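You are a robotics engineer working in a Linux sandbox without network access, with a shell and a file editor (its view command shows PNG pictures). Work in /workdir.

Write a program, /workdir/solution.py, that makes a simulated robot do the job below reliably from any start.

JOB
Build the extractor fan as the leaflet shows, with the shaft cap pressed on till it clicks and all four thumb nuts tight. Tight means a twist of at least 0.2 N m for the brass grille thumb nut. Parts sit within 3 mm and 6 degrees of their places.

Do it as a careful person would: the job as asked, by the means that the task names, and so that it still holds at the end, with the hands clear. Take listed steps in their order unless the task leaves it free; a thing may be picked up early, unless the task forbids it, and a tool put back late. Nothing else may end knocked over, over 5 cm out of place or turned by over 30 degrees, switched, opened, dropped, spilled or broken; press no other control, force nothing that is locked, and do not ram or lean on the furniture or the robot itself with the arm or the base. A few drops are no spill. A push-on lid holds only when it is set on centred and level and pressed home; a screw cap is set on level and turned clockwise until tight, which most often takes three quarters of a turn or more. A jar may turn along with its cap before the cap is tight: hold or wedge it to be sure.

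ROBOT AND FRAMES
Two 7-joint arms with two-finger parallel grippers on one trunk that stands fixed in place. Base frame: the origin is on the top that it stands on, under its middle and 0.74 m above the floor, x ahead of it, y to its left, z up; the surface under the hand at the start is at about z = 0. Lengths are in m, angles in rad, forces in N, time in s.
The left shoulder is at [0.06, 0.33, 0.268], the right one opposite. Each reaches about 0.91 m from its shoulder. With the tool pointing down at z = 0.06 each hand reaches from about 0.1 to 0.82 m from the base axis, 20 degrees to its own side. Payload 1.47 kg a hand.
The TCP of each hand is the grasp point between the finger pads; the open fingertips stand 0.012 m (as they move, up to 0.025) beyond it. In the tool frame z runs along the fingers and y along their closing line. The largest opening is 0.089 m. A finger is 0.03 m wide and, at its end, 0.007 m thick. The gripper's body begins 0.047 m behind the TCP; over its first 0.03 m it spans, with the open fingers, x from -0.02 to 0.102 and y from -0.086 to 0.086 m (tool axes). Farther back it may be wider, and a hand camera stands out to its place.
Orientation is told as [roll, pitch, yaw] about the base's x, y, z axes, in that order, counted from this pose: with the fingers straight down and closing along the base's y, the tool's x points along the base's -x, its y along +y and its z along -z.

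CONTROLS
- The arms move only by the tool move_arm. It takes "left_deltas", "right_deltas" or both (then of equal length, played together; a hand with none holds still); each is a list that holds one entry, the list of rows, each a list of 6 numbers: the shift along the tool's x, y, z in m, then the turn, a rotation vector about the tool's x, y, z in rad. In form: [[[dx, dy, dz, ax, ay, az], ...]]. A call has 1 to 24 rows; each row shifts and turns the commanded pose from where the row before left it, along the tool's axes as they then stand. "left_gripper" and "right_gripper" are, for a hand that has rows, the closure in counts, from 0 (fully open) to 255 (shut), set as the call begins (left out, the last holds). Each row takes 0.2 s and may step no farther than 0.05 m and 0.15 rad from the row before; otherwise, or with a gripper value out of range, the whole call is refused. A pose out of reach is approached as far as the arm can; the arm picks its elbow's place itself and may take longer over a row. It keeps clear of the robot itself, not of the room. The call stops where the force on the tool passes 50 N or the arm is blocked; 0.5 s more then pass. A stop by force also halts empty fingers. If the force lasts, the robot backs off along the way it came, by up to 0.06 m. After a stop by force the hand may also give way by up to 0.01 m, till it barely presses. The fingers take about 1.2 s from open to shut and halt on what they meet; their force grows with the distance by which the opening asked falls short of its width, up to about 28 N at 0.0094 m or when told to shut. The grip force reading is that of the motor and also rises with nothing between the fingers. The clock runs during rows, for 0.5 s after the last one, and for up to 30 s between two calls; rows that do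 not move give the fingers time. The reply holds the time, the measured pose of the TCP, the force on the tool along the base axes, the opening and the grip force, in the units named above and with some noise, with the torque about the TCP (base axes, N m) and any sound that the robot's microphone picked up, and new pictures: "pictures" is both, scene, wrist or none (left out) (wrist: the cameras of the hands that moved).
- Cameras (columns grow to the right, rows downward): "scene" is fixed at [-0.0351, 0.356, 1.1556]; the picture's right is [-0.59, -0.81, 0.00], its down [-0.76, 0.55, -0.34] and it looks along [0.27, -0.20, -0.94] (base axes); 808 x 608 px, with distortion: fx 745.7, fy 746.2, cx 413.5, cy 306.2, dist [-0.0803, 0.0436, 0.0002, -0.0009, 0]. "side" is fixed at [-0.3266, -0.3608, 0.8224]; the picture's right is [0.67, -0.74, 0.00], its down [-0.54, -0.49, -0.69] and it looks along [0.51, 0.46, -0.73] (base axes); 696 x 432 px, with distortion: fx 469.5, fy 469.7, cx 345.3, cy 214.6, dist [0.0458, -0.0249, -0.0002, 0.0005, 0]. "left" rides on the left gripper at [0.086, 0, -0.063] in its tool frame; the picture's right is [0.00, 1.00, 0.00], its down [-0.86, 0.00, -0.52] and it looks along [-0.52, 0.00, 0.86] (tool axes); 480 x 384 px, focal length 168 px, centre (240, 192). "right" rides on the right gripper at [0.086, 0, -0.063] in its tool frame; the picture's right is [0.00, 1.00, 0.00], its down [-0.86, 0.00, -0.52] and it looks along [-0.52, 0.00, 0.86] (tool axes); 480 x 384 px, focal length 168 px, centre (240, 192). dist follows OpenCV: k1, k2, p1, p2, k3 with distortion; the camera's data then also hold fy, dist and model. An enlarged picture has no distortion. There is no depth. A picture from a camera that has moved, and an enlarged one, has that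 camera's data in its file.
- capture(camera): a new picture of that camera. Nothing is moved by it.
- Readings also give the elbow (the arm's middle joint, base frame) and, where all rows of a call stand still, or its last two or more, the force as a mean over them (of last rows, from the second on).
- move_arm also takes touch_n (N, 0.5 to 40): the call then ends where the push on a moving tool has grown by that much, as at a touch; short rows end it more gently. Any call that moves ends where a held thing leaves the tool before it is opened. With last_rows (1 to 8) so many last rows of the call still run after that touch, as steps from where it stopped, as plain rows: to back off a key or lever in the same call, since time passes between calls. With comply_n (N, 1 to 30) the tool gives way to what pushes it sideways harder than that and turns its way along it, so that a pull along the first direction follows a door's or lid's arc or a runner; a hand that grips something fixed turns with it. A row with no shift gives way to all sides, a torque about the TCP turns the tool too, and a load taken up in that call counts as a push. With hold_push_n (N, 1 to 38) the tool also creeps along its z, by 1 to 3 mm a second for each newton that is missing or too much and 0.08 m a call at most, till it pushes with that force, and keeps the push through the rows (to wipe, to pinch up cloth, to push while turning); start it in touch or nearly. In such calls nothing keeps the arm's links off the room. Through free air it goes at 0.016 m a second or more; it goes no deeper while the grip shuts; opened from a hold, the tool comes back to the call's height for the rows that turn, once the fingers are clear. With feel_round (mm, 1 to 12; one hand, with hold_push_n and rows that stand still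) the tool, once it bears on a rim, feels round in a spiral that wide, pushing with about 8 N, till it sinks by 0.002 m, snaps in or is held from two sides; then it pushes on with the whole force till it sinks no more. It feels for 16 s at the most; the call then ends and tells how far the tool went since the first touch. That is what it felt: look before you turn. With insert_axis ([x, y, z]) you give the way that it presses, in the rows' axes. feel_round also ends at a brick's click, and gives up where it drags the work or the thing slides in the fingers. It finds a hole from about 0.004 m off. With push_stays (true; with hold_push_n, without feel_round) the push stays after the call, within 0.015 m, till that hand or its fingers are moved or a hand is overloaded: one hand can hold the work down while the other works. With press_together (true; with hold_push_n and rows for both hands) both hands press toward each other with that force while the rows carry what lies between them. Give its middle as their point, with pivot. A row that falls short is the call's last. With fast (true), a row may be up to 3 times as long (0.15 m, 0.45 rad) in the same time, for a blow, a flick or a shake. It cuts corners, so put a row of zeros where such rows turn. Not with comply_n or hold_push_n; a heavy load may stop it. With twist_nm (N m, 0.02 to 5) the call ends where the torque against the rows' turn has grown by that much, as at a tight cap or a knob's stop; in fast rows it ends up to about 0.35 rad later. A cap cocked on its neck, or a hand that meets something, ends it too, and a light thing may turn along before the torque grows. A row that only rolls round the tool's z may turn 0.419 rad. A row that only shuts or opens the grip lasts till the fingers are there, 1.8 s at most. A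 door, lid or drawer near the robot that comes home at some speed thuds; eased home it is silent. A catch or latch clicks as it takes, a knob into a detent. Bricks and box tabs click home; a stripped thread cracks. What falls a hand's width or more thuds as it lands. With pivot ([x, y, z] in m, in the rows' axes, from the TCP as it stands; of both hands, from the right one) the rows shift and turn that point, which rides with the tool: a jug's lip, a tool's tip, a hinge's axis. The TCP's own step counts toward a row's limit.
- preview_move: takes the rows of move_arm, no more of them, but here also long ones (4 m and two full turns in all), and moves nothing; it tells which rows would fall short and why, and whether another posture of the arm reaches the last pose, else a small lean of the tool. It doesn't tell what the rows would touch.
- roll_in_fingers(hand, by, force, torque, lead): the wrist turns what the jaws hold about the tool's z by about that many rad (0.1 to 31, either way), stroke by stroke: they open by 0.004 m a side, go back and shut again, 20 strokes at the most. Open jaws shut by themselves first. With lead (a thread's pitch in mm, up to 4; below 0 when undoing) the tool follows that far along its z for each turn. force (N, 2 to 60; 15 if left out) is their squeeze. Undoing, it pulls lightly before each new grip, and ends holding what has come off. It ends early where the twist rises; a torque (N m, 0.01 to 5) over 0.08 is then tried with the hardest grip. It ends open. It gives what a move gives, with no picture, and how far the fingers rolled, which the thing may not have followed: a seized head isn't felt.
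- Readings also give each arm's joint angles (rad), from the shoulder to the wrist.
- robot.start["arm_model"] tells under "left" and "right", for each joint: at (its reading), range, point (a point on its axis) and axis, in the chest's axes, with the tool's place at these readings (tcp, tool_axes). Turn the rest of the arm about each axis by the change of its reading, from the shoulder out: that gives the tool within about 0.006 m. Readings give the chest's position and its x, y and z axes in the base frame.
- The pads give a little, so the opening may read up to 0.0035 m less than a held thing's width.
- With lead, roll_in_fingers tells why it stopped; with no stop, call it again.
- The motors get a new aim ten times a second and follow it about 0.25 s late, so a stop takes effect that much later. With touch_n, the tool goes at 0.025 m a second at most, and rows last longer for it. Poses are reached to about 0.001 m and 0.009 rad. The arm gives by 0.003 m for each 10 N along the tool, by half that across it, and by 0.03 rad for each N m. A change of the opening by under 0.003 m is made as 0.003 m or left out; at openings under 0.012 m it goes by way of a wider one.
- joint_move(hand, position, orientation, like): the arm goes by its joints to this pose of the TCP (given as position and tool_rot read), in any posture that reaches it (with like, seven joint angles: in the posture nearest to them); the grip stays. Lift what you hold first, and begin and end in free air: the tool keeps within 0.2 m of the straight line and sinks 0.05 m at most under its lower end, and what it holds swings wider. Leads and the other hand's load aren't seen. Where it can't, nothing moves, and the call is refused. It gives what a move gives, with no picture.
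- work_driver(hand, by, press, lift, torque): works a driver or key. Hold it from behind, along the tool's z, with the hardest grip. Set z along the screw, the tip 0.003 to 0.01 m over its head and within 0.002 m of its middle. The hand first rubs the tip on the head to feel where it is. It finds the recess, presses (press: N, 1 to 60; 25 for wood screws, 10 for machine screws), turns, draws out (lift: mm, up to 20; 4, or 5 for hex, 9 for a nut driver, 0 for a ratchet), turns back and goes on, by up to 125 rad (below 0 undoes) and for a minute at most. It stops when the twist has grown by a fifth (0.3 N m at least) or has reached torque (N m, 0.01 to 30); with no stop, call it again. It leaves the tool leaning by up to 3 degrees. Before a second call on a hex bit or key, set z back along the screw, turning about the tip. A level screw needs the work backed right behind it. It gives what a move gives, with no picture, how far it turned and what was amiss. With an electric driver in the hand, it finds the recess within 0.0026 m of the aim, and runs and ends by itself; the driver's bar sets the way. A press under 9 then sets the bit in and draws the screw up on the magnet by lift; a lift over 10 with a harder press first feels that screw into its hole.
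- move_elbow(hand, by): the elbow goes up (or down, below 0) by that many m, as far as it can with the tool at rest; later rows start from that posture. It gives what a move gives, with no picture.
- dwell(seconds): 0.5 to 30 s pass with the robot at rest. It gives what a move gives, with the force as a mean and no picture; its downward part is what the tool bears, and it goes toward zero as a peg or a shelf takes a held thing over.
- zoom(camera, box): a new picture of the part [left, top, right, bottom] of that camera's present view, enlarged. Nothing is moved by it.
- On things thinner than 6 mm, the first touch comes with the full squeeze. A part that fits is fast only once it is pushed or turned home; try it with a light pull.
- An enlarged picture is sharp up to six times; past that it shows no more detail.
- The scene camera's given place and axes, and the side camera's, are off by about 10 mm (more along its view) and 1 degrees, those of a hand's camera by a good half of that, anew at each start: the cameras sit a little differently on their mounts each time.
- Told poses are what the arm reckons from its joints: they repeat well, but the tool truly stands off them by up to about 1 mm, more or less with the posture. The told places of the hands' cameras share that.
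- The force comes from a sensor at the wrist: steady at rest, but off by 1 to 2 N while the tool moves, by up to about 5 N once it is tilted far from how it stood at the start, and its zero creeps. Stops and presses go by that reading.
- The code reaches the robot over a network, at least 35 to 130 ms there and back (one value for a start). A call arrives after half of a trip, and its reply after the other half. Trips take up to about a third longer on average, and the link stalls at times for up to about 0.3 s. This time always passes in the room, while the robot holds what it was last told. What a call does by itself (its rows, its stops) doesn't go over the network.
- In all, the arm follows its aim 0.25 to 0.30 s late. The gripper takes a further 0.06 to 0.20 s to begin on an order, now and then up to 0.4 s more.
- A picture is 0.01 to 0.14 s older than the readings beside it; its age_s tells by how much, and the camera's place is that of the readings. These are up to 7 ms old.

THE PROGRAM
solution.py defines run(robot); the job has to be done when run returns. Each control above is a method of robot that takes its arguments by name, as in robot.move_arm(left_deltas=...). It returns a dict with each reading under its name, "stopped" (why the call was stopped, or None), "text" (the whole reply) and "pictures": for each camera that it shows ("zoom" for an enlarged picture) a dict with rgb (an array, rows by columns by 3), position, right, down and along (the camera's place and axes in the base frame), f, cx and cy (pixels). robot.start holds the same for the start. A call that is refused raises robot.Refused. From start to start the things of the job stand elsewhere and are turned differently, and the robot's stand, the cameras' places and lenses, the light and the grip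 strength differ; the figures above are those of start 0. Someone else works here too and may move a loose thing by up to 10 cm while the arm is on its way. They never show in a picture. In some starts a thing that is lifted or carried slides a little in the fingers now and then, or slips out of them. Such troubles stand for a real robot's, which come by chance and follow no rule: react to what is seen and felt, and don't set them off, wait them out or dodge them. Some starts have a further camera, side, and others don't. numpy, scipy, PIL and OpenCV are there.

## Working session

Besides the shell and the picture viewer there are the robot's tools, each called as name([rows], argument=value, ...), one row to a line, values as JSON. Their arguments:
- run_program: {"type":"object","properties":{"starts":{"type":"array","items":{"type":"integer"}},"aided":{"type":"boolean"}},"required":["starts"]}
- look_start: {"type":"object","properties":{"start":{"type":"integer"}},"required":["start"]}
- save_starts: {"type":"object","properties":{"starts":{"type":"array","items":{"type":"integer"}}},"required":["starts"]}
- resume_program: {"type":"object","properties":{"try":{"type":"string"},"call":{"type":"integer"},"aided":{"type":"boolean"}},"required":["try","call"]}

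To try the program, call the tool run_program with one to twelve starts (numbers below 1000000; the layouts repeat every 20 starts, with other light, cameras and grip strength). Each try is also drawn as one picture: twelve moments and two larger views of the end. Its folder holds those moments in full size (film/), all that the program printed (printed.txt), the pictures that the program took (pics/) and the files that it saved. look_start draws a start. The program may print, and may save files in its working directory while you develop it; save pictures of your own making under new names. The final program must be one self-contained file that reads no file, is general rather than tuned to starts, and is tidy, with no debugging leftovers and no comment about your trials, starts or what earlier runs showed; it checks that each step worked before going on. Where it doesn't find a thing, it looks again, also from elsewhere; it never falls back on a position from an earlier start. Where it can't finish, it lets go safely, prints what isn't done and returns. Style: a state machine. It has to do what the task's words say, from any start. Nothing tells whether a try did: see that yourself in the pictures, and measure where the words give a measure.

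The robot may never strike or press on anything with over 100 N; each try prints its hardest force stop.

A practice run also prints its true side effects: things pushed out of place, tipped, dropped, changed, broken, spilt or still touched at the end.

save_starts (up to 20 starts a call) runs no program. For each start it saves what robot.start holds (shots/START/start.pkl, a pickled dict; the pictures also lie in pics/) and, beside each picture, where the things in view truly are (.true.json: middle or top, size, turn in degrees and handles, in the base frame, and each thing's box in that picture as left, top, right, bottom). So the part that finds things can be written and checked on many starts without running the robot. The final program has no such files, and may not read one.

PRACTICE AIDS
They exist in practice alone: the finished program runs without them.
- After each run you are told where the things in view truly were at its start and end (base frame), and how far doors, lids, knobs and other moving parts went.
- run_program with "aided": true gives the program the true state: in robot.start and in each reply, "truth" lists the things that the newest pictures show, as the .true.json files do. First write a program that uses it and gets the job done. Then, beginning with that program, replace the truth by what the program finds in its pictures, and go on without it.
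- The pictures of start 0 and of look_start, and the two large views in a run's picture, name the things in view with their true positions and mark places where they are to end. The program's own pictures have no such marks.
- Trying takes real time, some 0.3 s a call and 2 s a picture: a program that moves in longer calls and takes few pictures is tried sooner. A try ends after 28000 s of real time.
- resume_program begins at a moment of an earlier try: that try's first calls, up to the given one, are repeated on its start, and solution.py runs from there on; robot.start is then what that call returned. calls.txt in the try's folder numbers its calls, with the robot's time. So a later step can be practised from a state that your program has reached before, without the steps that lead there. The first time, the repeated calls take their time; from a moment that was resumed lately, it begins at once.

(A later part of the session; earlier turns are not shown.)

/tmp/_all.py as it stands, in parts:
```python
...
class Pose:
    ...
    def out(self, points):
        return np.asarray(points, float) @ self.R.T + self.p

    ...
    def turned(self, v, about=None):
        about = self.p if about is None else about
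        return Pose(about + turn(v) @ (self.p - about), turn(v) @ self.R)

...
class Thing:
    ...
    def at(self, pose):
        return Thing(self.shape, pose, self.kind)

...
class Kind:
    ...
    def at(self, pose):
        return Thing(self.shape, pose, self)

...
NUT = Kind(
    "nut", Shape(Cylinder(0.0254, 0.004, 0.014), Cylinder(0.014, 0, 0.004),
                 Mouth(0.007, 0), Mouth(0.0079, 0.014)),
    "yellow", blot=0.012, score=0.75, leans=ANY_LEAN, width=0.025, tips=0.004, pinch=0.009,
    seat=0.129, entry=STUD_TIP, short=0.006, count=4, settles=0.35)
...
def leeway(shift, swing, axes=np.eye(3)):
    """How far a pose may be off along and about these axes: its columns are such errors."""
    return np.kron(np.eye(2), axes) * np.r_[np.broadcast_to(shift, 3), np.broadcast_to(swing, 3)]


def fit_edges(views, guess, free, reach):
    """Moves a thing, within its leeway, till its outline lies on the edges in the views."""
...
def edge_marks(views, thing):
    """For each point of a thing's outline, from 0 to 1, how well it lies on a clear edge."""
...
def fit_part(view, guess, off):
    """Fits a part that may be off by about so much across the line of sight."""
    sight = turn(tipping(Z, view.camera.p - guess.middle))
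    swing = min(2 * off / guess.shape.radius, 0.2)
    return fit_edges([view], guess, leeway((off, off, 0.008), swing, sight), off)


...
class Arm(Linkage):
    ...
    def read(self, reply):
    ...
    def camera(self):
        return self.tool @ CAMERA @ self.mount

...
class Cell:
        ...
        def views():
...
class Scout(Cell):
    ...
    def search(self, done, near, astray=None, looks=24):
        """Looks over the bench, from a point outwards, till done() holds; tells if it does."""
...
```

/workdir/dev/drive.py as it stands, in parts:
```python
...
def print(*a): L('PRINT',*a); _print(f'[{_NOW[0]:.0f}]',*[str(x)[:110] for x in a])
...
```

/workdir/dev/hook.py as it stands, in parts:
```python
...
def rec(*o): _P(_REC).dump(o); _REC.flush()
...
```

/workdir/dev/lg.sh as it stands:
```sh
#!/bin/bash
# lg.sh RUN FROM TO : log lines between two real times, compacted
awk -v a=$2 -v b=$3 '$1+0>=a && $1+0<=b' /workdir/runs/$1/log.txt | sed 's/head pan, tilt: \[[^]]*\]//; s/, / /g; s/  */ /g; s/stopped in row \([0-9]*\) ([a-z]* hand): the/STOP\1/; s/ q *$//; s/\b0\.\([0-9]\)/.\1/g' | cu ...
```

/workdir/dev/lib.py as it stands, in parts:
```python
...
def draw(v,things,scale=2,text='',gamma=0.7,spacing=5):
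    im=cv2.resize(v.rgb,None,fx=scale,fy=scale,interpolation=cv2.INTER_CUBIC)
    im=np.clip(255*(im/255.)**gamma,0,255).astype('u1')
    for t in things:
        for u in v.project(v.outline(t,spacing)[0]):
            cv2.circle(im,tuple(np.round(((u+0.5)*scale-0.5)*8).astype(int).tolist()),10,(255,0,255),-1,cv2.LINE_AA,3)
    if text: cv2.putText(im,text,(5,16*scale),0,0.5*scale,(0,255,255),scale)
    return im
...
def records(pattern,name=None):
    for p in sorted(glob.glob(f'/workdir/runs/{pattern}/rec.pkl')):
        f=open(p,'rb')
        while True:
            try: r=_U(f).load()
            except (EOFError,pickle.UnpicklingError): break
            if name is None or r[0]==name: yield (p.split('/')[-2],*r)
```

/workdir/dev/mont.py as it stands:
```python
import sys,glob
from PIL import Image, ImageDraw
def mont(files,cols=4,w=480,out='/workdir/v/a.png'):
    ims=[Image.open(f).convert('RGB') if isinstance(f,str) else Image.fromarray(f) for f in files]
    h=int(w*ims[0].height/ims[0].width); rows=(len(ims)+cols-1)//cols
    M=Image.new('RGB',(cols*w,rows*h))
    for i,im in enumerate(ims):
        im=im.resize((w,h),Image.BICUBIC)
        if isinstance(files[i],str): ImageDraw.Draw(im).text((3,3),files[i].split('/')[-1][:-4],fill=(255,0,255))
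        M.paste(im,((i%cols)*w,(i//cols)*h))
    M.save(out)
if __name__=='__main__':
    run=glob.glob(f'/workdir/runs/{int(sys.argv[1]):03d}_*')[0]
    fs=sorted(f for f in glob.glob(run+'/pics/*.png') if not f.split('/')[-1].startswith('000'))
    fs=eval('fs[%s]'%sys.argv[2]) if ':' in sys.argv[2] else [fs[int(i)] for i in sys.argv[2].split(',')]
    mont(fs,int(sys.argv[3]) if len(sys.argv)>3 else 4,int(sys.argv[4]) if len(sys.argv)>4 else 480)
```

resume_program(try="028_start3019", call=867, aided=false)

```text
start 3019: the program ran to its end; ended at 2781 s after 613 calls; force stops 1, the hardest at 57 N; side effects: none; picture: runs/029_start3019/film.png
truly, at the start (base frame, m): red draft flap middle [0.455, 0.22, 0.02], turned -90.0 degrees; fan motor middle [0.431, 0.39, 0.047], turned 56.0 degrees; yellow impeller middle [0.46, -0.09, 0.022], turned -90.0 degrees; white fan grille middle [0.434, -0.289, 0.019], turned -175.0 degrees; rubber grommet middle [0.339, 0.246, 0.015], turned -85.0 degrees; cream spacer sleeve middle [0.31, 0.29, 0.045], turned -90.0 degrees; rubber grommet middle [0.137, 0.19, 0.006], turned 170.0 degrees; cream spacer sleeve middle [0.24, 0.29, 0.045], turned -90.0 degrees; rubber grommet middle [0.485, -0.01, 0.015], turned -100.0 degrees; cream spacer sleeve middle [0.31, -0.17, 0.045], turned -90.0 degrees; rubber grommet middle [0.116, -0.059, 0.006], turned -25.0 degrees; cream spacer sleeve middle [0.24, -0.17, 0.045], turned -90.0 degrees; green shaft cap middle [0.311, -0.32, 0.017], turned -30.0 degrees; brass grille thumb nut middle [0.237, 0.327, 0.016], turned -45.0 degrees; brass grille thumb nut middle [0.198, 0.396, 0.016], turned -177.0 degrees; brass grille thumb nut middle [0.282,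 -0.253, 0.016], turned 79.0 degrees
truly, at the end (base frame, m): red draft flap middle [0.319, 0.051, 0.034], turned -162.0 degrees; fan motor middle [0.319, 0.052, 0.086], turned 28.0 degrees; yellow impeller middle [0.319, 0.052, 0.104], turned -143.0 degrees; white fan grille middle [0.32, 0.052, 0.147], turned 119.0 degrees; rubber grommet middle [0.241, 0.074, 0.055], turned -175.0 degrees; cream spacer sleeve middle [0.343, 0.13, 0.101], turned -156.0 degrees; rubber grommet middle [0.295, -0.027, 0.055], turned 114.0 degrees; cream spacer sleeve middle [0.296, -0.028, 0.101], turned -157.0 degrees; rubber grommet middle [0.398, 0.027, 0.055], turned -168.0 degrees; cream spacer sleeve middle [0.398, 0.028, 0.101], turned 178.0 degrees; rubber grommet middle [0.343, 0.129, 0.055], turned -54.0 degrees; cream spacer sleeve middle [0.241, 0.075, 0.101], turned -156.0 degrees; green shaft cap middle [0.319, 0.052, 0.125], turned -91.0 degrees; brass grille thumb nut middle [0.241, 0.074, 0.149], turned -121.0 degrees; brass grille thumb nut middle [0.296, -0.028, 0.149], turned 175.0 degrees; brass grille thumb nut middle [0.398, 0.028, 0.149], turned -1.0 degrees
[1415] CHECK: the nut sits askew
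[1546] SET_DOWN: the left arm was stopped on its way: stopped (left hand): the held thing left the tool; the commande
[1660] SET_DOWN: the right arm was stopped on its way: stopped (right hand): the held thing left the tool; the comman
[1722] FIND: the right arm was stopped on its way: stopped (right hand): the force on the tool passed its limit at 57
[1786] FIND: there is no way to take the nut
[1958] FIND: there is no way to take the nut
[1996] FIND: there is no way to take the nut
[2110] FIT: the nut does not show between the fingers
[2160] FIT: the nut does not show between the fingers
[2210] GRIP: the nut does not show between the fingers
[2356] GRIP: the nut does not show between the fingers
[2359] FIND: there is no way to take the nut
[2497] FIT: the right arm was stopped on its way: stopped (left hand): the held thing left the tool; the commanded po
[2613] FIT: the left arm was stopped on its way: stopped (left hand): the held thing left the tool; the commanded pos
[2724] GRIP: the nut does not show between the fingers
[2769] FIT: the left hand was stopped: stopped in row 3 (left hand): the held thing left the tool; the commanded pose
[2781] Not fitted: nut x1
real 7454 sim 2780.8
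```

View /workdir/runs/029_start3019/film.png

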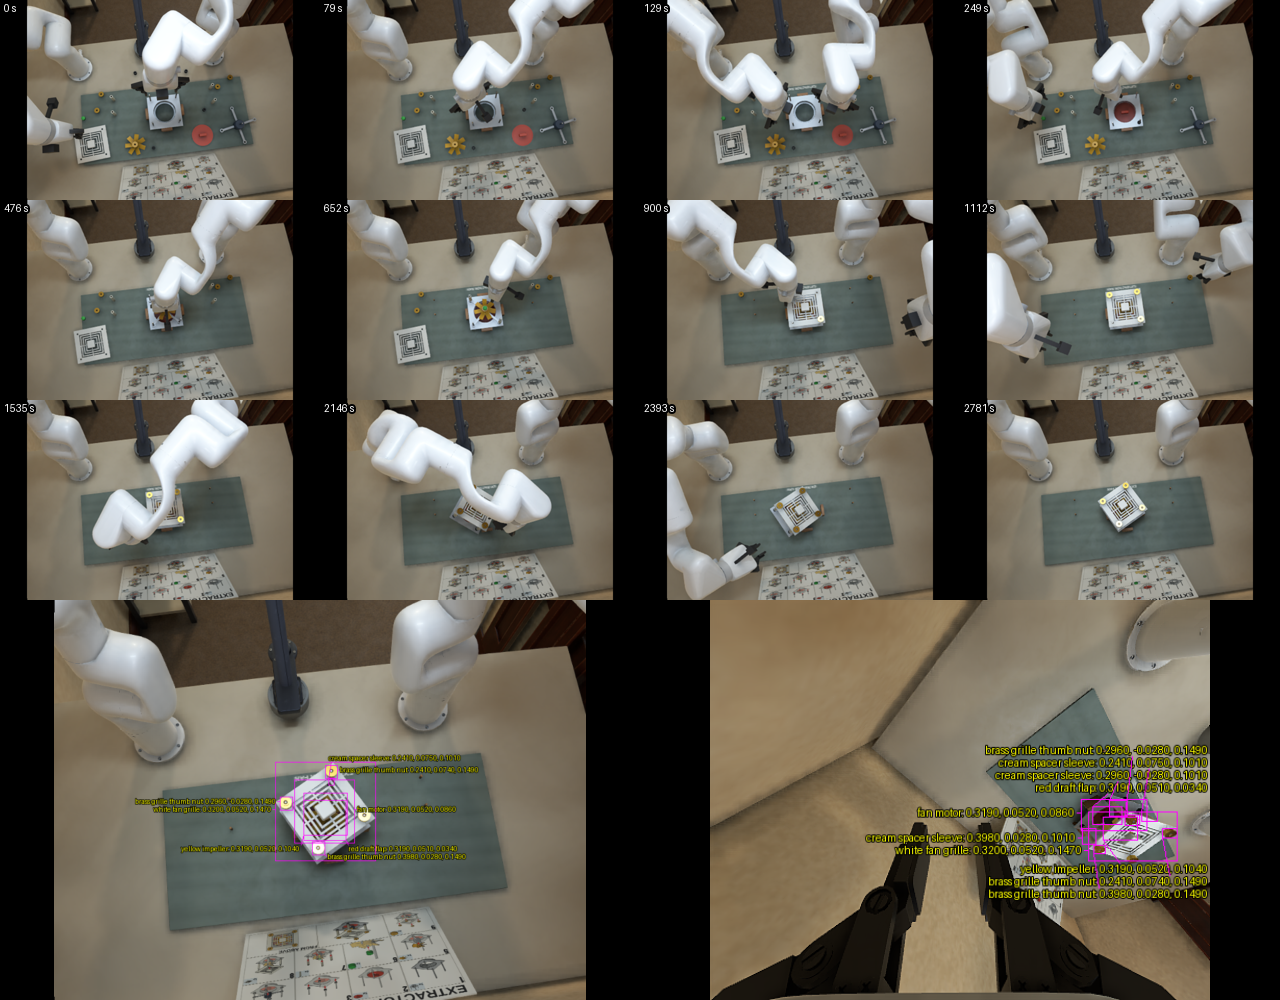

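```bash
cd /workdir; grep "== \|PRINT\|  pick\|refit" runs/029_start3019/log.txt | cut -c1-135 | head -70
```

```text
 3322 == next_part None t=0 call=0
 3322 == find nut t=0 call=0
 3357 == drag nut t=1226.3 call=6
 3358   refit left nut[0.6673 0.2673 0.002 ] t0.31 y0.00 -> nut[0.6671 0.2668 0.0026] t0.31 y0.00
 3375 == find nut t=1238.6 call=14
 3390 == drag nut t=1247.9 call=15
 3390   refit left nut[0.6491 0.2837 0.0121] t1.58 y0.55 -> nut[0.6491 0.2841 0.0123] t1.58 y0.56
 3407 == find nut t=1260.0 call=23
 3430 == drag nut t=1273.1 call=24
 3430   refit left nut[0.6562 0.3076 0.0137] t3.11 y0.00 -> nut[0.6557 0.3076 0.0137] t3.11 y0.00
 3448 == find nut t=1285.1 call=32
 3453   pick left nut[ 0.6142  0.3262 -0.0007] t0.00 y0.00 pitch 0.15 pinch [-0.  -0.  21.4] True
 3453 == approach nut t=1289.8 call=34
 3455   refit left nut[ 0.6142  0.3262 -0.0007] t0.00 y0.00 -> nut[ 0.6149  0.3265 -0.0007] t0.00 y0.00
 3456   pick left nut[ 0.6149  0.3265 -0.0007] t0.00 y0.00 pitch 0.0 pinch [-11.    0.   19.9] True
 3456 == grip nut t=1289.8 call=38
 3468 == fit nut t=1301.3 call=45
 3515 == check nut t=1318.2 call=62
 3516 == screw nut t=1318.2 call=64
 3958 == check nut t=1415.3 call=96
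 3959 PRINT CHECK: the nut sits askew
 3959 == find nut t=1415.3 call=98
 4018   pick left nut[0.3864 0.0007 0.1336] t0.01 y0.00 pitch 0.0 pinch [-0.   0.  21.4] True
 4018 == approach nut t=1448.1 call=100
 4019   refit left nut[0.3864 0.0007 0.1336] t0.01 y0.00 -> None
 4019 == find nut t=1448.1 call=102
 4143   pick left nut[ 0.3867 -0.0006  0.1509] t3.12 y0.00 pitch 2.84 pinch [-11.   -0.   23.9] False
 4143 == approach nut t=1502.6 call=114
 4145   refit left nut[ 0.3867 -0.0006  0.1509] t3.12 y0.00 -> nut[0.3863 0.0011 0.1511] t3.12 y-0.00
 4210   pick left nut[0.3863 0.0011 0.1511] t3.12 y-0.00 pitch 2.84 pinch [-11.   -0.   23.9] False
 4210 == grip nut t=1502.6 call=116
 4263 == set_down nut t=1543.4 call=124
 4279 PRINT SET_DOWN: the left arm was stopped on its way: stopped (left hand): the held thing left the tool; the commanded pose is now
 4279 == recover nut t=1545.8 call=125
 4285 == find nut t=1548.4 call=128
 4501   pick right nut[0.4096 0.0768 0.1429] t0.47 y-0.02 pitch 0.0 pinch [ 0.  -0.  19.9] False
 4501 == approach nut t=1617.7 call=146
 4503   refit right nut[0.4096 0.0768 0.1429] t0.47 y-0.02 -> nut[0.4089 0.0757 0.1427] t0.46 y-0.02
 4632   pick right nut[0.4089 0.0757 0.1427] t0.46 y-0.02 pitch 0.0 pinch [-0.   0.  19.9] False
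 4632 == grip nut t=1617.7 call=148
 4677 == set_down nut t=1657.0 call=155
 4703 PRINT SET_DOWN: the right arm was stopped on its way: stopped (right hand): the held thing left the tool; the commanded pose is n
 4703 == recover nut t=1660.4 call=156
 4708 == find nut t=1664.2 call=160
 4770   pick right nut[0.3773 0.0283 0.1482] t2.16 y0.92 pitch 2.09 pinch [ 0.   0.  23.9] False
 4770 == approach nut t=1697.1 call=162
 4776   refit right nut[0.3773 0.0283 0.1482] t2.16 y0.92 -> None
 4776 == find nut t=1697.1 call=166
 4820 PRINT FIND: the right arm was stopped on its way: stopped (right hand): the force on the tool passed its limit at 57 N (the readi
 4820 == recover nut t=1721.5 call=178
 4823 == find nut t=1723.5 call=180
 4892 == drag nut t=1740.8 call=183
 4896   refit right nut[ 0.3742 -0.0472  0.0206] t1.48 y0.78 -> None
 4896 == find nut t=1740.8 call=184
 5082 PRINT FIND: there is no way to take the nut
 5082 == find nut t=1785.7 call=219
 5303   pick left nut[0.275  0.0249 0.1553] t1.60 y1.24 pitch 1.5 pinch [-11.    0.   19.9] False
 5303 == approach nut t=1914.4 call=247
 5306   refit left nut[0.275  0.0249 0.1553] t1.60 y1.24 -> None
 5317   refit left nut[0.275  0.0249 0.1553] t1.60 y1.24 -> None
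 5317 == find nut t=1914.4 call=254
 5382 == drag nut t=1951.6 call=265
 5385   refit right nut[ 0.3398 -0.0544  0.0216] t1.61 y1.28 -> nut[ 0.33   -0.0711  0.0212] t1.25 y0.43
 5385 == find nut t=1951.6 call=266
 5551 == drag nut t=1958.3 call=267
 5555   refit right nut[ 0.33   -0.0711  0.0212] t1.25 y0.43 -> None
 5555 == find nut t=1958.3 call=268
 5574 PRINT FIND: there is no way to take the nut
 5574 == find nut t=1958.3 call=268
 6125 PRINT FIND: there is no way to take the nut
```

```bash
cd /workdir && dev/lg.sh 029_start3019 3456 3530 150 | grep -v "fit_held" | cut -c1-150 | head -56; echo ...; dev/lg.sh 029_start3019 3900 4020 150 | tail -22
```

```text
 3456 pick left nut[ .6149 .3265 -.0007] t0.00 y0.00 pitch .0 pinch [-11. 0. 19.9] True
 3456 == grip nut t=1289.8 call=38
 3457 #39 1292.7 mo l [.6159 .3376 .1283] [-.002 .007 -1.568] F [.4 -.8 -.6] T .02 w .0368
 3461 #40 1296.3 mo l [.6142 .3369 .0526] [-.005 -.009 -1.574] F [.6 -.6 -.8] T .03 w .0368
 3461 fit grip nut[ .6149 .3254 -.0024] t0.01 y0.00 s0.88 moved [ .1 -1.2 -1.8] no truth
 3463 #42 1298.3 mo l [.6159 .3365 .0264] [-.003 .009 -1.572] F [.1 -.8 -.6] T .03 w .0368
 3463 touch left P[.6151 .3361 .0266] -> .0000
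 3465 #43 1299.7 mo l [.6159 .3365 .0266] [-.002 .017 -1.572] F [.5 -.5 -.2] T .03 w .0237
 3468 #44 1301.3 mo l [.6156 .3368 .2107] [-.009 .018 -1.572] F [.4 -.7 -1.6] T .02 w .0237
 3468 in hand True [-1. -.1 .7] [-.1 -.2 -0. ] no truth
 3468 == fit nut t=1301.3 call=45
 3471 #46 1302.6 jo l [.6153 .3384 .2597] [-.007 .018 -1.572] F [.3 -.7 -1.4] T .02 w .0237 q [.1 .3 -.1 1.6 .0 1.3 1.6]
 3474 #47 1304.5 jo l [.3873 -.0356 .2112] [.0 .005 -1.573] F [.7 -.5 -1.1] T .02 w .0237 q [.8 .1 .0 2.0 -.0 1.1 2.4]
 3475 in hand True [-.5 -.4 .3] [-.1 -.4 -0. ] no truth
 3475 fit fit_from grille[.328 .0601 .1331] t0.00 y0.00 s0.87 moved [-1.3 -0. .1] no truth
 3475 fit fit_from grille[.328 .0601 .1331] t0.00 y0.00 s0.87 moved [-1.3 -0. .1] no truth
 3475 fit fit_from thing[.3285 .0595 .0091] t0.00 y0.00 s0.73 moved [ .6 -.6 0. ] 
 3477 #50 1306.0 mo l [.3879 .0146 .2107] [-.009 .007 -1.573] F [.7 -.5 -.9] T .03 w .0237
 3478 in hand True [-.3 -0. .1] [ 0. .1 -0. ] no truth
 3478 fit fit_from grille[.3282 .0602 .1333] t0.00 y0.00 s0.87 moved [-.3 .6 .3] no truth
 3478 fit fit_from grille[.3282 .0602 .1333] t0.00 y0.00 s0.87 moved [-1.1 -0. .3] no truth
 3478 fit fit_from thing[.3285 .0591 .0093] t0.00 y0.00 s0.77 moved [ .3 -1.1 0. ] 
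 3481 #52 1308.0 mo l [.3871 .0146 .1893] [.0 .009 -1.573] F [.4 -.6 -1.2] T .02 w .0237
 3481 touch left P[.3873 .0141 .1894] -> .0000
 3482 #53 1308.8 mo l [.3871 .0138 .1859] [.0 .017 -1.573] F [.3 -.6 -1.1] T .03 w .0237
 3482 touch left P[.3873 .0141 .1854] -> .0000
 3484 #54 1309.6 mo l [.3881 .0137 .1824] [.0 .009 -1.572] F [.6 -.9 -.9] T .03 w .0237
 3484 touch left P[.3873 .0141 .1824] -> .0000
 3487 #55 1310.9 mo l [.3875 .0139 .1759] [.0 .009 -1.572] F [.5 -.5 -1.3] T .03 w .0237 q STOP2 force on the tool changed by as much as was asked; th
 3487 touch left P[.3881 .0137 .1734] -> .0026
 3489 #56 1312.1 mo l [.3875 .0139 .1759] [.0 .009 -1.572] F [.5 -.5 -1.4] T .02 w .0237
 3494 #57 1313.3 mo l [.3875 .0138 .1735] [-.002 .009 -1.572] F [.2 -.9 -1.1] T .02 w .0237
 3502 #58 1314.5 mo l [.3872 .014 .1705] [-.002 .011 -1.572] F [.3 -.4 -3.2] T .03 w .0237
 3509 #59 1315.7 mo l [.3872 .014 .1705] [-.002 .011 -1.572] F [.0 -.2 -1.3] T .02 w .0237
 3509 push left .1734 10 -> .1705
 3510 in hand True [.2 .1 .1] [.1 .3 0. ] no truth
 3514 #61 1317.1 mo l [.3872 .014 .1704] [-.002 .009 -1.572] F [.6 -.7 -1.0] T .03 w .0368
 3515 #62 1318.2 mo l [.3875 .0138 .2168] [.0 .009 -1.572] F [.0 -.9 -1.3] T .01 w .0368
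 3515 == check nut t=1318.2 call=62
 3515 fit see_on_fan nut[.3868 .0009 .1391] t0.00 y0.00 s0.84 moved [ .2 -.3 .7] no truth
 3515 fit see_on_fan nut[.3868 .0012 .1394] t0.00 y0.00 s0.84 moved [ .2 -.1 -4.9] no truth
 3516 fit fit_from grille[.3286 .0604 .1329] t0.00 y0.00 s0.88 moved [ .1 1.3 -.1] no truth
 3516 fit fit_from grille[.3286 .0604 .1329] t0.00 y0.00 s0.88 moved [-.7 .3 -.1] no truth
 3516 fit fit_from thing[.3286 .0604 .0089] t0.00 y0.00 s0.00 moved [0. 0. 0.] 
 3516 see_on_fan left (nut[.3866 .0012 .1383] t0.00 y0.00 nut[.3866 .0012 .1443] t0.00 y0.00) -> nut[.3868 .0009 .1391] t0.00 y0.00
 3516 == screw nut t=1318.2 call=64
 3518 #65 1320.2 mo l [.3876 .0138 .2163] [-.002 .011 -1.572] F [.1 -1.1 -1.0] T .03 w .0336
 3519 #66 1321.1 jo l [.3874 .0006 .2161] [-.003 .002 -1.574] F [.6 -.8 -.6] T .03 w .0336 q [.8 -.0 .0 2.1 .0 1.1 2.4]
 3521 #67 1323.7 mo l [.3861 .0012 .1682] [.007 .0 -1.564] F [.5 -1.0 -.9] T .03 w .0336
 3521 touch left P[.3868 .0009 .1678] -> .0000
 3522 #68 1324.7 mo l [.3872 .001 .1675] [.007 .0 -1.519] F [.2 -1.0 -.5] T .03 w .0336
 3522 roll left -.0500 .0340 [.3868 .0009 .1678] -> -.0450
...
 3933 twist left .0800 -> .2500
 3942 #93 1411.9 mo l [.3873 .0009 .1667] [.007 .007 2.911] F [.1 -1.3 -1.4] T .41 w .0239
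 3942 twist left .0800 -> .4100
 3952 #94 1413.1 mo l [.3874 .0009 .1667] [.007 .007 2.829] F [.3 -1.1 -.9] T .34 w .0244
 3952 twist left .0800 -> .3400
 3957 #95 1414.3 mo l [.3873 .0009 .1667] [.007 .007 2.819] F [.1 -.9 -.8] T .03 w .0344
 3958 #96 1415.3 mo l [.3868 .0011 .2161] [.007 .007 2.82] F [.1 -1.1 -1.1] T .02 w .0344
 3958 == check nut t=1415.3 call=96
 3958 fit see_on_fan nut[.3864 .0007 .1336] t0.01 y0.00 s0.84 moved [-.3 -1.8 -4.2] no truth
 3958 fit fit_from grille[.3289 .0601 .1329] t0.00 y-.01 s0.83 moved [ .3 -.4 -.1] no truth
 3959 fit fit_from grille[.3289 .0601 .1328] t0.00 y-.01 s0.83 moved [-.4 -.1 -.2] no truth
 3959 fit fit_from thing[.3293 .0594 .0089] t0.00 y-.01 s0.84 moved [ .4 -.6 0. ] 
 3959 see_on_fan left (nut[.3867 .0025 .1379] t0.00 y0.00) -> nut[.3864 .0007 .1336] t0.01 y0.00
 3959 PRINT CHECK: the nut sits askew
 3959 == find nut t=1415.3 call=98
 4016 #99 1446.9 mo l [.3869 .0007 .216] [.007 .007 2.819] F [-.1 -1.1 -1.0] T .02 w .0377
 4018 #100 1448.1 jo l [.3856 -.0002 .2639] [-.009 .007 -3.14] F [.2 -.3 -.9] T .04 w .0377 q [.8 -.0 .0 2.0 -.0 1.2 .8]
 4018 pick left nut[.3864 .0007 .1336] t0.01 y0.00 pitch .0 pinch [-0. 0. 21.4] True
 4018 == approach nut t=1448.1 call=100
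 4019 recognise nut [.3833 .0007 .1336] None 
 4019 refit left nut[.3864 .0007 .1336] t0.01 y0.00 -> None
 4019 == find nut t=1448.1 call=102
```

```bash
cd /workdir && dev/lg.sh 029_start3019 4210 4290 170 | grep -v "fit_held" | head -22; echo; dev/lg.sh 029_start3019 4632 4706 170 | grep -v "fit_held" | head -16; echo; dev/lg.sh 029_start3019 4776 4823 260 | grep "#" | tail -6; python3 - <<'E'
import re,glob,collections
import numpy as np
S=collections.defaultdict(list)
for f in sorted(glob.glob('runs/02[2-8]_start*/log.txt')):
    prev=None;state=None
    for l in open(f):
        m=re.search(r'== (\w+) (\w+)',l)
        if m: prev,state=state,m.group(1)
        m=re.search(r' see_on_fan \w+ \(.*-> (\w+)\[([^\]]*)\]',l)
        if m and (prev in('screw','press') or m.group(1) not in ('nut','cap','impeller')): S[m.group(1)].append(float(m.group(2).split()[2]))
seat=dict(flap=.01,grommet=.036,motor=.036,impeller=.078,cap=.105,sleeve=.052,grille=.124,nut=.129)
for k,v in S.items():
    v=np.sort((np.array(v)-.009-seat[k])*1000).round(1); print(k,len(v),v[:5],np.median(v),v[-5:])
E
```

```text
 4210 pick left nut[.3863 .0011 .1511] t3.12 y-.00 pitch 2.84 pinch [-11. -0. 23.9] False
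 4210 == grip nut t=1502.6 call=116
 4234 #117 1534.7 mo l [.4109 -.0411 .2573] [.021 -.305 2.067] F [-.1 -1.2 -1.1] T .0 w .0377
 4238 #118 1538.4 mo l [.3988 -.0202 .1842] [.009 -.309 2.072] F [.0 -1.6 -.9] T .0 w .0377
 4238 fit grip nut[.3862 .0015 .1518] t3.13 y-.00 s0.82 moved [-0. .5 .7] no truth
 4240 #120 1540.1 mo l [.3946 -.0142 .1626] [.009 -.309 2.072] F [.0 -1.7 -.9] T -.02 w .0377
 4240 touch left P[ .3948 -.0139 .1622] -> .0000
 4247 #121 1541.5 mo l [.3954 -.0136 .1628] [.007 -.309 2.074] F [2.3 -.5 -1.0] T .06 w .0244
 4256 #122 1542.6 mo l [.3913 -.0115 .1977] [.012 -.321 2.068] F [-3.4 2.6 -15.4] T -.04 w .0237
 4261 #123 1543.4 mo l [.3911 -.0113 .2068] [.014 -.321 2.066] F [-3.6 2.5 -15.0] T -.04 w .0237
 4263 in hand True [-.6 .5 5.1] [ .6 16.7 -2.9] no truth
 4263 == set_down nut t=1543.4 call=124
 4279 #125 1545.8 jo l [.3912 -.0137 .2497] [.005 -.306 2.066] F [-.5 -1.5 -.5] T -.01 w .0 q [.8 .3 .1 1.6 -.1 1.6 -.2] stopped (left hand): the held thing left the tool
 4279 !! Setback('the left arm was stopped on its way: stopped (left hand): the held thing left the tool; the commanded pose is now the measured one')
 4279 PRINT SET_DOWN: the left arm was stopped on its way: stopped (left hand): the held thing left the tool; the commanded pose is now the measured one
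 4279 == recover nut t=1545.8 call=125
 4281 in hand False [0. 0. 0.] [0. 0. 0.] no truth
 4284 #127 1547.0 mo l [.3915 -.0133 .2496] [.007 -.305 2.068] F [-.2 -1.5 -1.1] T -.01 w .0
 4285 #128 1548.4 mo l [.3915 -.0133 .2495] [.007 -.305 2.068] F [-.2 -1.4 -1.3] T -.01 w .03
 4285 == find nut t=1548.4 call=128
 4287 #129 1550.0 jo l [.3993 -.0146 .2584] [.0 -.005 2.096] F [.2 -1.0 -1.3] T .03 w .03 q [.7 .0 .1 1.9 -.0 1.2 -.2]

 4632 pick right nut[.4089 .0757 .1427] t0.46 y-.02 pitch .0 pinch [-0. 0. 19.9] False
 4632 == grip nut t=1617.7 call=148
 4656 #149 1649.2 mo r [.4028 .1329 .2577] [-.246 -.4 -.902] F [-.5 .0 .8] T .02 w .0372
 4660 #150 1652.8 mo r [.406 .0989 .1913] [-.241 -.394 -.904] F [-.5 .1 .9] T .02 w .0372
 4660 fit grip nut[.4089 .076 .1431] t0.46 y-.01 s0.94 moved [-0. .3 .5] no truth
 4662 #152 1654.6 mo r [.4079 .0886 .1686] [-.244 -.396 -.894] F [-.3 .2 .8] T .01 w .0372
 4662 touch right P[.4076 .0887 .1691] -> .0000
 4667 #153 1656.0 mo r [.4078 .0895 .1688] [-.239 -.389 -.897] F [-2.0 -1.0 1.0] T .03 w .0252
 4675 #154 1657.0 mo r [.405 .0887 .2065] [-.241 -.388 -.895] F [-4.8 -1.8 -10.3] T -.05 w .0244
 4677 in hand True [2.2 1. 4.1] [ -8.1 -4.6 -10.4] no truth
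 4677 == set_down nut t=1657.0 call=155
 4703 #156 1660.4 jo r [.4309 -.1299 .1791] [-.004 .041 -1.031] F [.2 -1.1 -.9] T -.02 w .0 q [.5 -.1 -.1 2.3 .0 .9 -1.7] stopped (right hand): the held thing left the to
 4703 !! Setback('the right arm was stopped on its way: stopped (right hand): the held thing left the tool; the commanded pose is now the measured one')
 4703 PRINT SET_DOWN: the right arm was stopped on its way: stopped (right hand): the held thing left the tool; the commanded pose is now the measured one
 4703 == recover nut t=1660.4 call=156
 4705 in hand False [0. 0. 0.] [0. 0. 0.] no truth

 4806 #175 1717.7 mo r [.4241 -.1397 .2585] [-.002 -.002 -1.049] F [-.5 -.1 .6] T -.01 w .0308
 4808 #176 1718.9 jo r [.4324 -.1466 .1777] [-.215 .157 -.923] F [-.4 .2 .3] T -.01 w .0308 q [.2 .1 .2 2.1 .1 1.2 -1.9]
 4814 #177 1720.3 jo r [.4345 -.1555 .1175] [-.314 .477 -.855] F [.4 .0 .4] T .0 w .0308 q [-.0 .4 .3 1.9 .2 1.3 -2.1] stops so far: 1 the hardest at 57 N stopped (right hand): the force on the tool passed its limit at 57 N (the readings are from after the sto
 4820 #178 1721.5 jo r [.4322 -.1468 .1777] [-.215 .159 -.921] F [-.3 .2 .6] T .0 w .034 q [.2 .1 .2 2.1 .1 1.2 -1.9] stops so far: 1 the hardest at 57 N
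 4822 #179 1722.7 mo r [.4323 -.1464 .178] [-.215 .157 -.923] F [-.2 .1 .3] T .0 w .042 q stops so far: 1 the hardest at 57 N
 4823 #180 1723.5 mo r [.4333 -.1464 .2168] [-.211 .157 -.923] F [-.1 -.1 .6] T -.02 w .042 q stops so far: 1 the hardest at 57 N
flap 47 [-1.1 -0.8 -0.8 -0.6 -0.5] 0.2 [0.7 0.7 0.7 0.7 0.9]
grommet 188 [-2.5 -2.3 -2.2 -2.2 -2.2] -0.3 [0.9 1.  1.1 1.2 1.3]
motor 47 [-0.3 -0.2 -0.1  0.   0. ] 0.5 [1.1 1.2 1.4 1.4 1.4]
impeller 47 [-0.2 -0.1 -0.1  0.   0. ] 0.3 [0.5 0.5 0.6 0.6 0.6]
cap 37 [-1.3 -1.2 -1.1 -1.1 -1. ] -0.4 [-0.2 -0.1  0.   0.   0.2]
sleeve 195 [-0.9 -0.7 -0.4 -0.4 -0.4] 0.9 [2.5 2.6 2.7 2.7 2.9]
grille 47 [-0.1  0.1  0.1  0.1  0.1] 0.4 [0.6 0.6 0.7 0.7 2.5]
nut 189 [-1.7 -1.  -1.  -0.9 -0.9] -0.1 [0.6 0.6 0.6 1.  2.2]
```

```bash
cd /workdir && cat > /tmp/t16.py <<'E'
exec(open('dev/lib.py').read())
rs=list(records('029_start3019','see_on_fan'))
r=rs[2]; views,guess,free,reach=r[2]; v=views[0]
f=fit_edges(views,guess,leeway((0.001,0.001,0.0005),(0.02,0.02,0.06)),0.002)
print(r[3].thing.pose.p,r[3].score,f.thing.pose.p,f.score, v.camera.p)
ims=[draw(v,[],1),draw(v,[guess],1),draw(v,[r[3].thing],1),draw(v,[f.thing],1)]
cv2.imwrite('v/a.png',np.hstack([cv2.resize(i,(480,384)) for i in ims])[:,:,::-1])
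E
OMP_NUM_THREADS=1 python3 /tmp/t16.py
```

```text
[0.3864 0.0007 0.1336] 0.8408223662261276 [0.3878 0.0003 0.1358] 0.76871933611395 [ 0.4712 -0.0247  0.2887]
```

View /workdir/v/a.png

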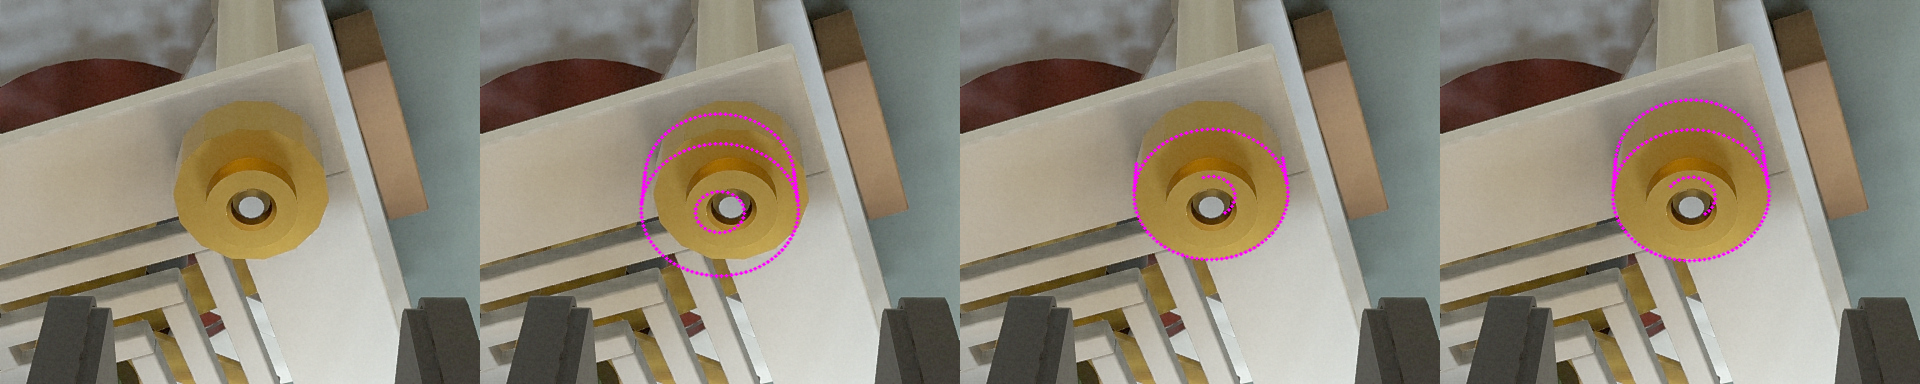

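```bash
cd /workdir && cat > /tmp/t17.py <<'E'
exec(open('dev/lib.py').read())
import glob,os,sys
def merit(v,f): return (edge_marks([v],f.thing)-0.55).sum()
def flip(v,f):
    t=f.thing
    return fit_part(v,t.at(t.pose.turned(np.pi*t.pose.R[:,0],t.pose.out(Z*0.009))),0.002)
rows=[]
for d in sorted(glob.glob('runs/02[89]_start*')+glob.glob('runs/024_start1003')+glob.glob('runs/022_start81')+glob.glob('runs/021_start62')):
    run=os.path.basename(d)
    if not os.path.exists(d+'/rec.pkl'): continue
    for name in ('recognise','grip','see_on_fan'):
        for r in records(run,name):
            f=r[3]
            if not f or f.thing.kind is not NUT or f.score<0.8: continue
            v=r[2][0] if name=='recognise' else r[2][0][0]
            if name=='recognise' and f.thing.foot>0.015: continue
            g=flip(v,f); a,b=merit(v,f),merit(v,g)
            rows.append((b/a,run[4:]+run[:3],name,f.thing.pose.p.round(3),round(f.thing.pose.tilt,2),round(f.score,2),round(g.score,2),round(a,1),round(b,1)))
rows.sort(key=lambda r:-r[0])
print(len(rows))
for r in rows[:40]: print('%.2f'%r[0],*r[1:])
for name in ('recognise','grip','see_on_fan'): print(name,np.percentile([r[0] for r in rows if r[2]==name and '029' not in r[1]],[50,90,99]))
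E
OMP_NUM_THREADS=1 timeout 550 python3 /tmp/t17.py; grep -A12 "== grip motor" runs/028_start3003/log.txt | grep "#" | cut -c1-130 | tail -3
```

```text
329
1.20 start3019029 recognise [ 0.615  0.325 -0.004] 0.0 0.88 0.82 48.8 58.3
1.19 start3019029 see_on_fan [0.387 0.001 0.139] 0.0 0.84 0.79 52.9 62.9
1.18 start3019029 grip [ 0.615  0.325 -0.002] 0.01 0.88 0.82 64.1 75.8
1.18 start3019029 see_on_fan [0.387 0.001 0.139] 0.0 0.84 0.79 53.3 63.0
1.17 start3019029 see_on_fan [0.386 0.001 0.134] 0.01 0.84 0.76 37.5 43.9
1.06 start62021 recognise [0.279 0.14  0.02 ] 1.63 0.9 0.82 31.4 33.3
1.02 start62021 recognise [0.279 0.14  0.02 ] 1.63 0.89 0.81 31.0 31.7
1.02 start62021 recognise [0.279 0.14  0.02 ] 1.63 0.89 0.8 31.2 31.9
1.02 start62021 recognise [0.279 0.14  0.02 ] 1.63 0.9 0.81 31.7 32.3
0.98 start62021 recognise [0.278 0.14  0.02 ] 1.63 0.9 0.8 31.8 31.0
0.92 start62021 recognise [0.279 0.14  0.02 ] 1.63 0.9 0.78 31.0 28.4
0.91 start62021 recognise [0.279 0.14  0.02 ] 1.63 0.9 0.79 31.9 29.1
0.86 start3019029 recognise [0.656 0.307 0.013] 3.11 0.82 0.89 59.4 51.2
0.86 start3019029 recognise [ 0.33  -0.071  0.021] 1.25 0.8 0.74 41.0 35.1
0.84 start3008028 see_on_fan [0.222 0.169 0.142] 0.01 0.83 0.71 50.3 42.4
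0.84 start3010028 recognise [ 0.2   -0.291  0.008] 0.06 0.91 0.74 35.0 29.3
0.81 start3003028 recognise [ 0.183  0.311 -0.001] 0.02 0.9 0.78 24.5 19.8
0.79 start3019028 recognise [0.197 0.397 0.008] 0.01 0.92 0.78 30.1 23.9
0.76 start3019028 grip [0.19  0.396 0.012] 1.58 0.82 0.85 77.5 58.7
0.75 start3008028 grip [0.45  0.424 0.009] 0.0 0.95 0.75 80.5 60.3
0.75 start3003028 recognise [0.231 0.316 0.008] 0.01 0.95 0.75 45.4 33.9
0.75 start3008028 grip [ 0.105  0.457 -0.   ] 0.0 0.92 0.74 70.6 52.8
0.74 start3019028 recognise [0.192 0.397 0.01 ] 1.63 0.9 0.75 35.6 26.4
0.74 start3019028 grip [0.471 0.332 0.021] 1.58 0.92 0.74 74.4 55.1
0.72 start3019029 grip [0.26  0.055 0.144] 0.32 0.94 0.74 77.7 56.2
0.72 start3012028 grip [0.189 0.51  0.002] 0.33 0.93 0.74 75.3 54.4
0.71 start3006028 grip [0.179 0.482 0.009] 0.0 0.92 0.73 74.4 53.1
0.71 start3019029 grip [0.386 0.002 0.152] 3.13 0.82 0.86 59.9 42.3
0.70 start3008028 see_on_fan [0.222 0.17  0.138] 0.01 0.92 0.73 73.7 51.6
0.69 start3008028 see_on_fan [0.221 0.053 0.138] 0.01 0.9 0.71 68.2 47.3
0.69 start3006028 see_on_fan [0.221 0.168 0.144] 0.01 0.92 0.72 68.1 47.2
0.69 start62021 grip [ 0.197 -0.173  0.009] 0.0 0.91 0.72 71.8 49.7
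0.69 start3011028 recognise [0.197 0.4   0.009] 0.89 0.94 0.76 28.2 19.4
0.69 start3003028 see_on_fan [0.273 0.018 0.138] 0.0 0.9 0.7 63.6 43.6
0.68 start3018028 recognise [0.2   0.408 0.008] 0.0 0.93 0.73 42.8 29.3
0.68 start3006028 see_on_fan [0.221 0.052 0.138] 0.01 0.91 0.71 69.8 47.5
0.67 start3006028 see_on_fan [0.221 0.169 0.138] 0.01 0.92 0.71 72.5 48.6
0.67 start3008028 grip [0.179 0.477 0.009] 0.0 0.95 0.73 80.9 54.1
0.67 start3008028 see_on_fan [0.223 0.169 0.143] 0.0 0.89 0.7 62.9 42.0
0.67 start3003028 see_on_fan [ 0.271 -0.097  0.144] 0.01 0.93 0.72 69.4 46.2
recognise [0.4779 0.806  1.0299]
grip [0.4689 0.6637 0.751 ]
see_on_fan [0.4081 0.6198 0.6968]
  818     #389 469.6 mo l [0.5133, 0.3232, 0.2236] [0.0, 0.003, 0.461] F [0.2, -1.0, -2.9] T 0.02 w 0.044 q 
  822     #391 472.5 jo r [0.4589, -0.4747, 0.4774] [0.084, -0.038, -1.491] F [0.2, 0.0, 0.6] T -0.03 w 0.0281 q [-0.3, -0.1, -0.0
  825     #392 474.9 jo l [0.3817, -0.0389, 0.2234] [0.005, 0.005, -0.007] F [0.3, -0.9, -2.5] T 0.02 w 0.044 q [0.8, 0.1, 0.0, 2.
```

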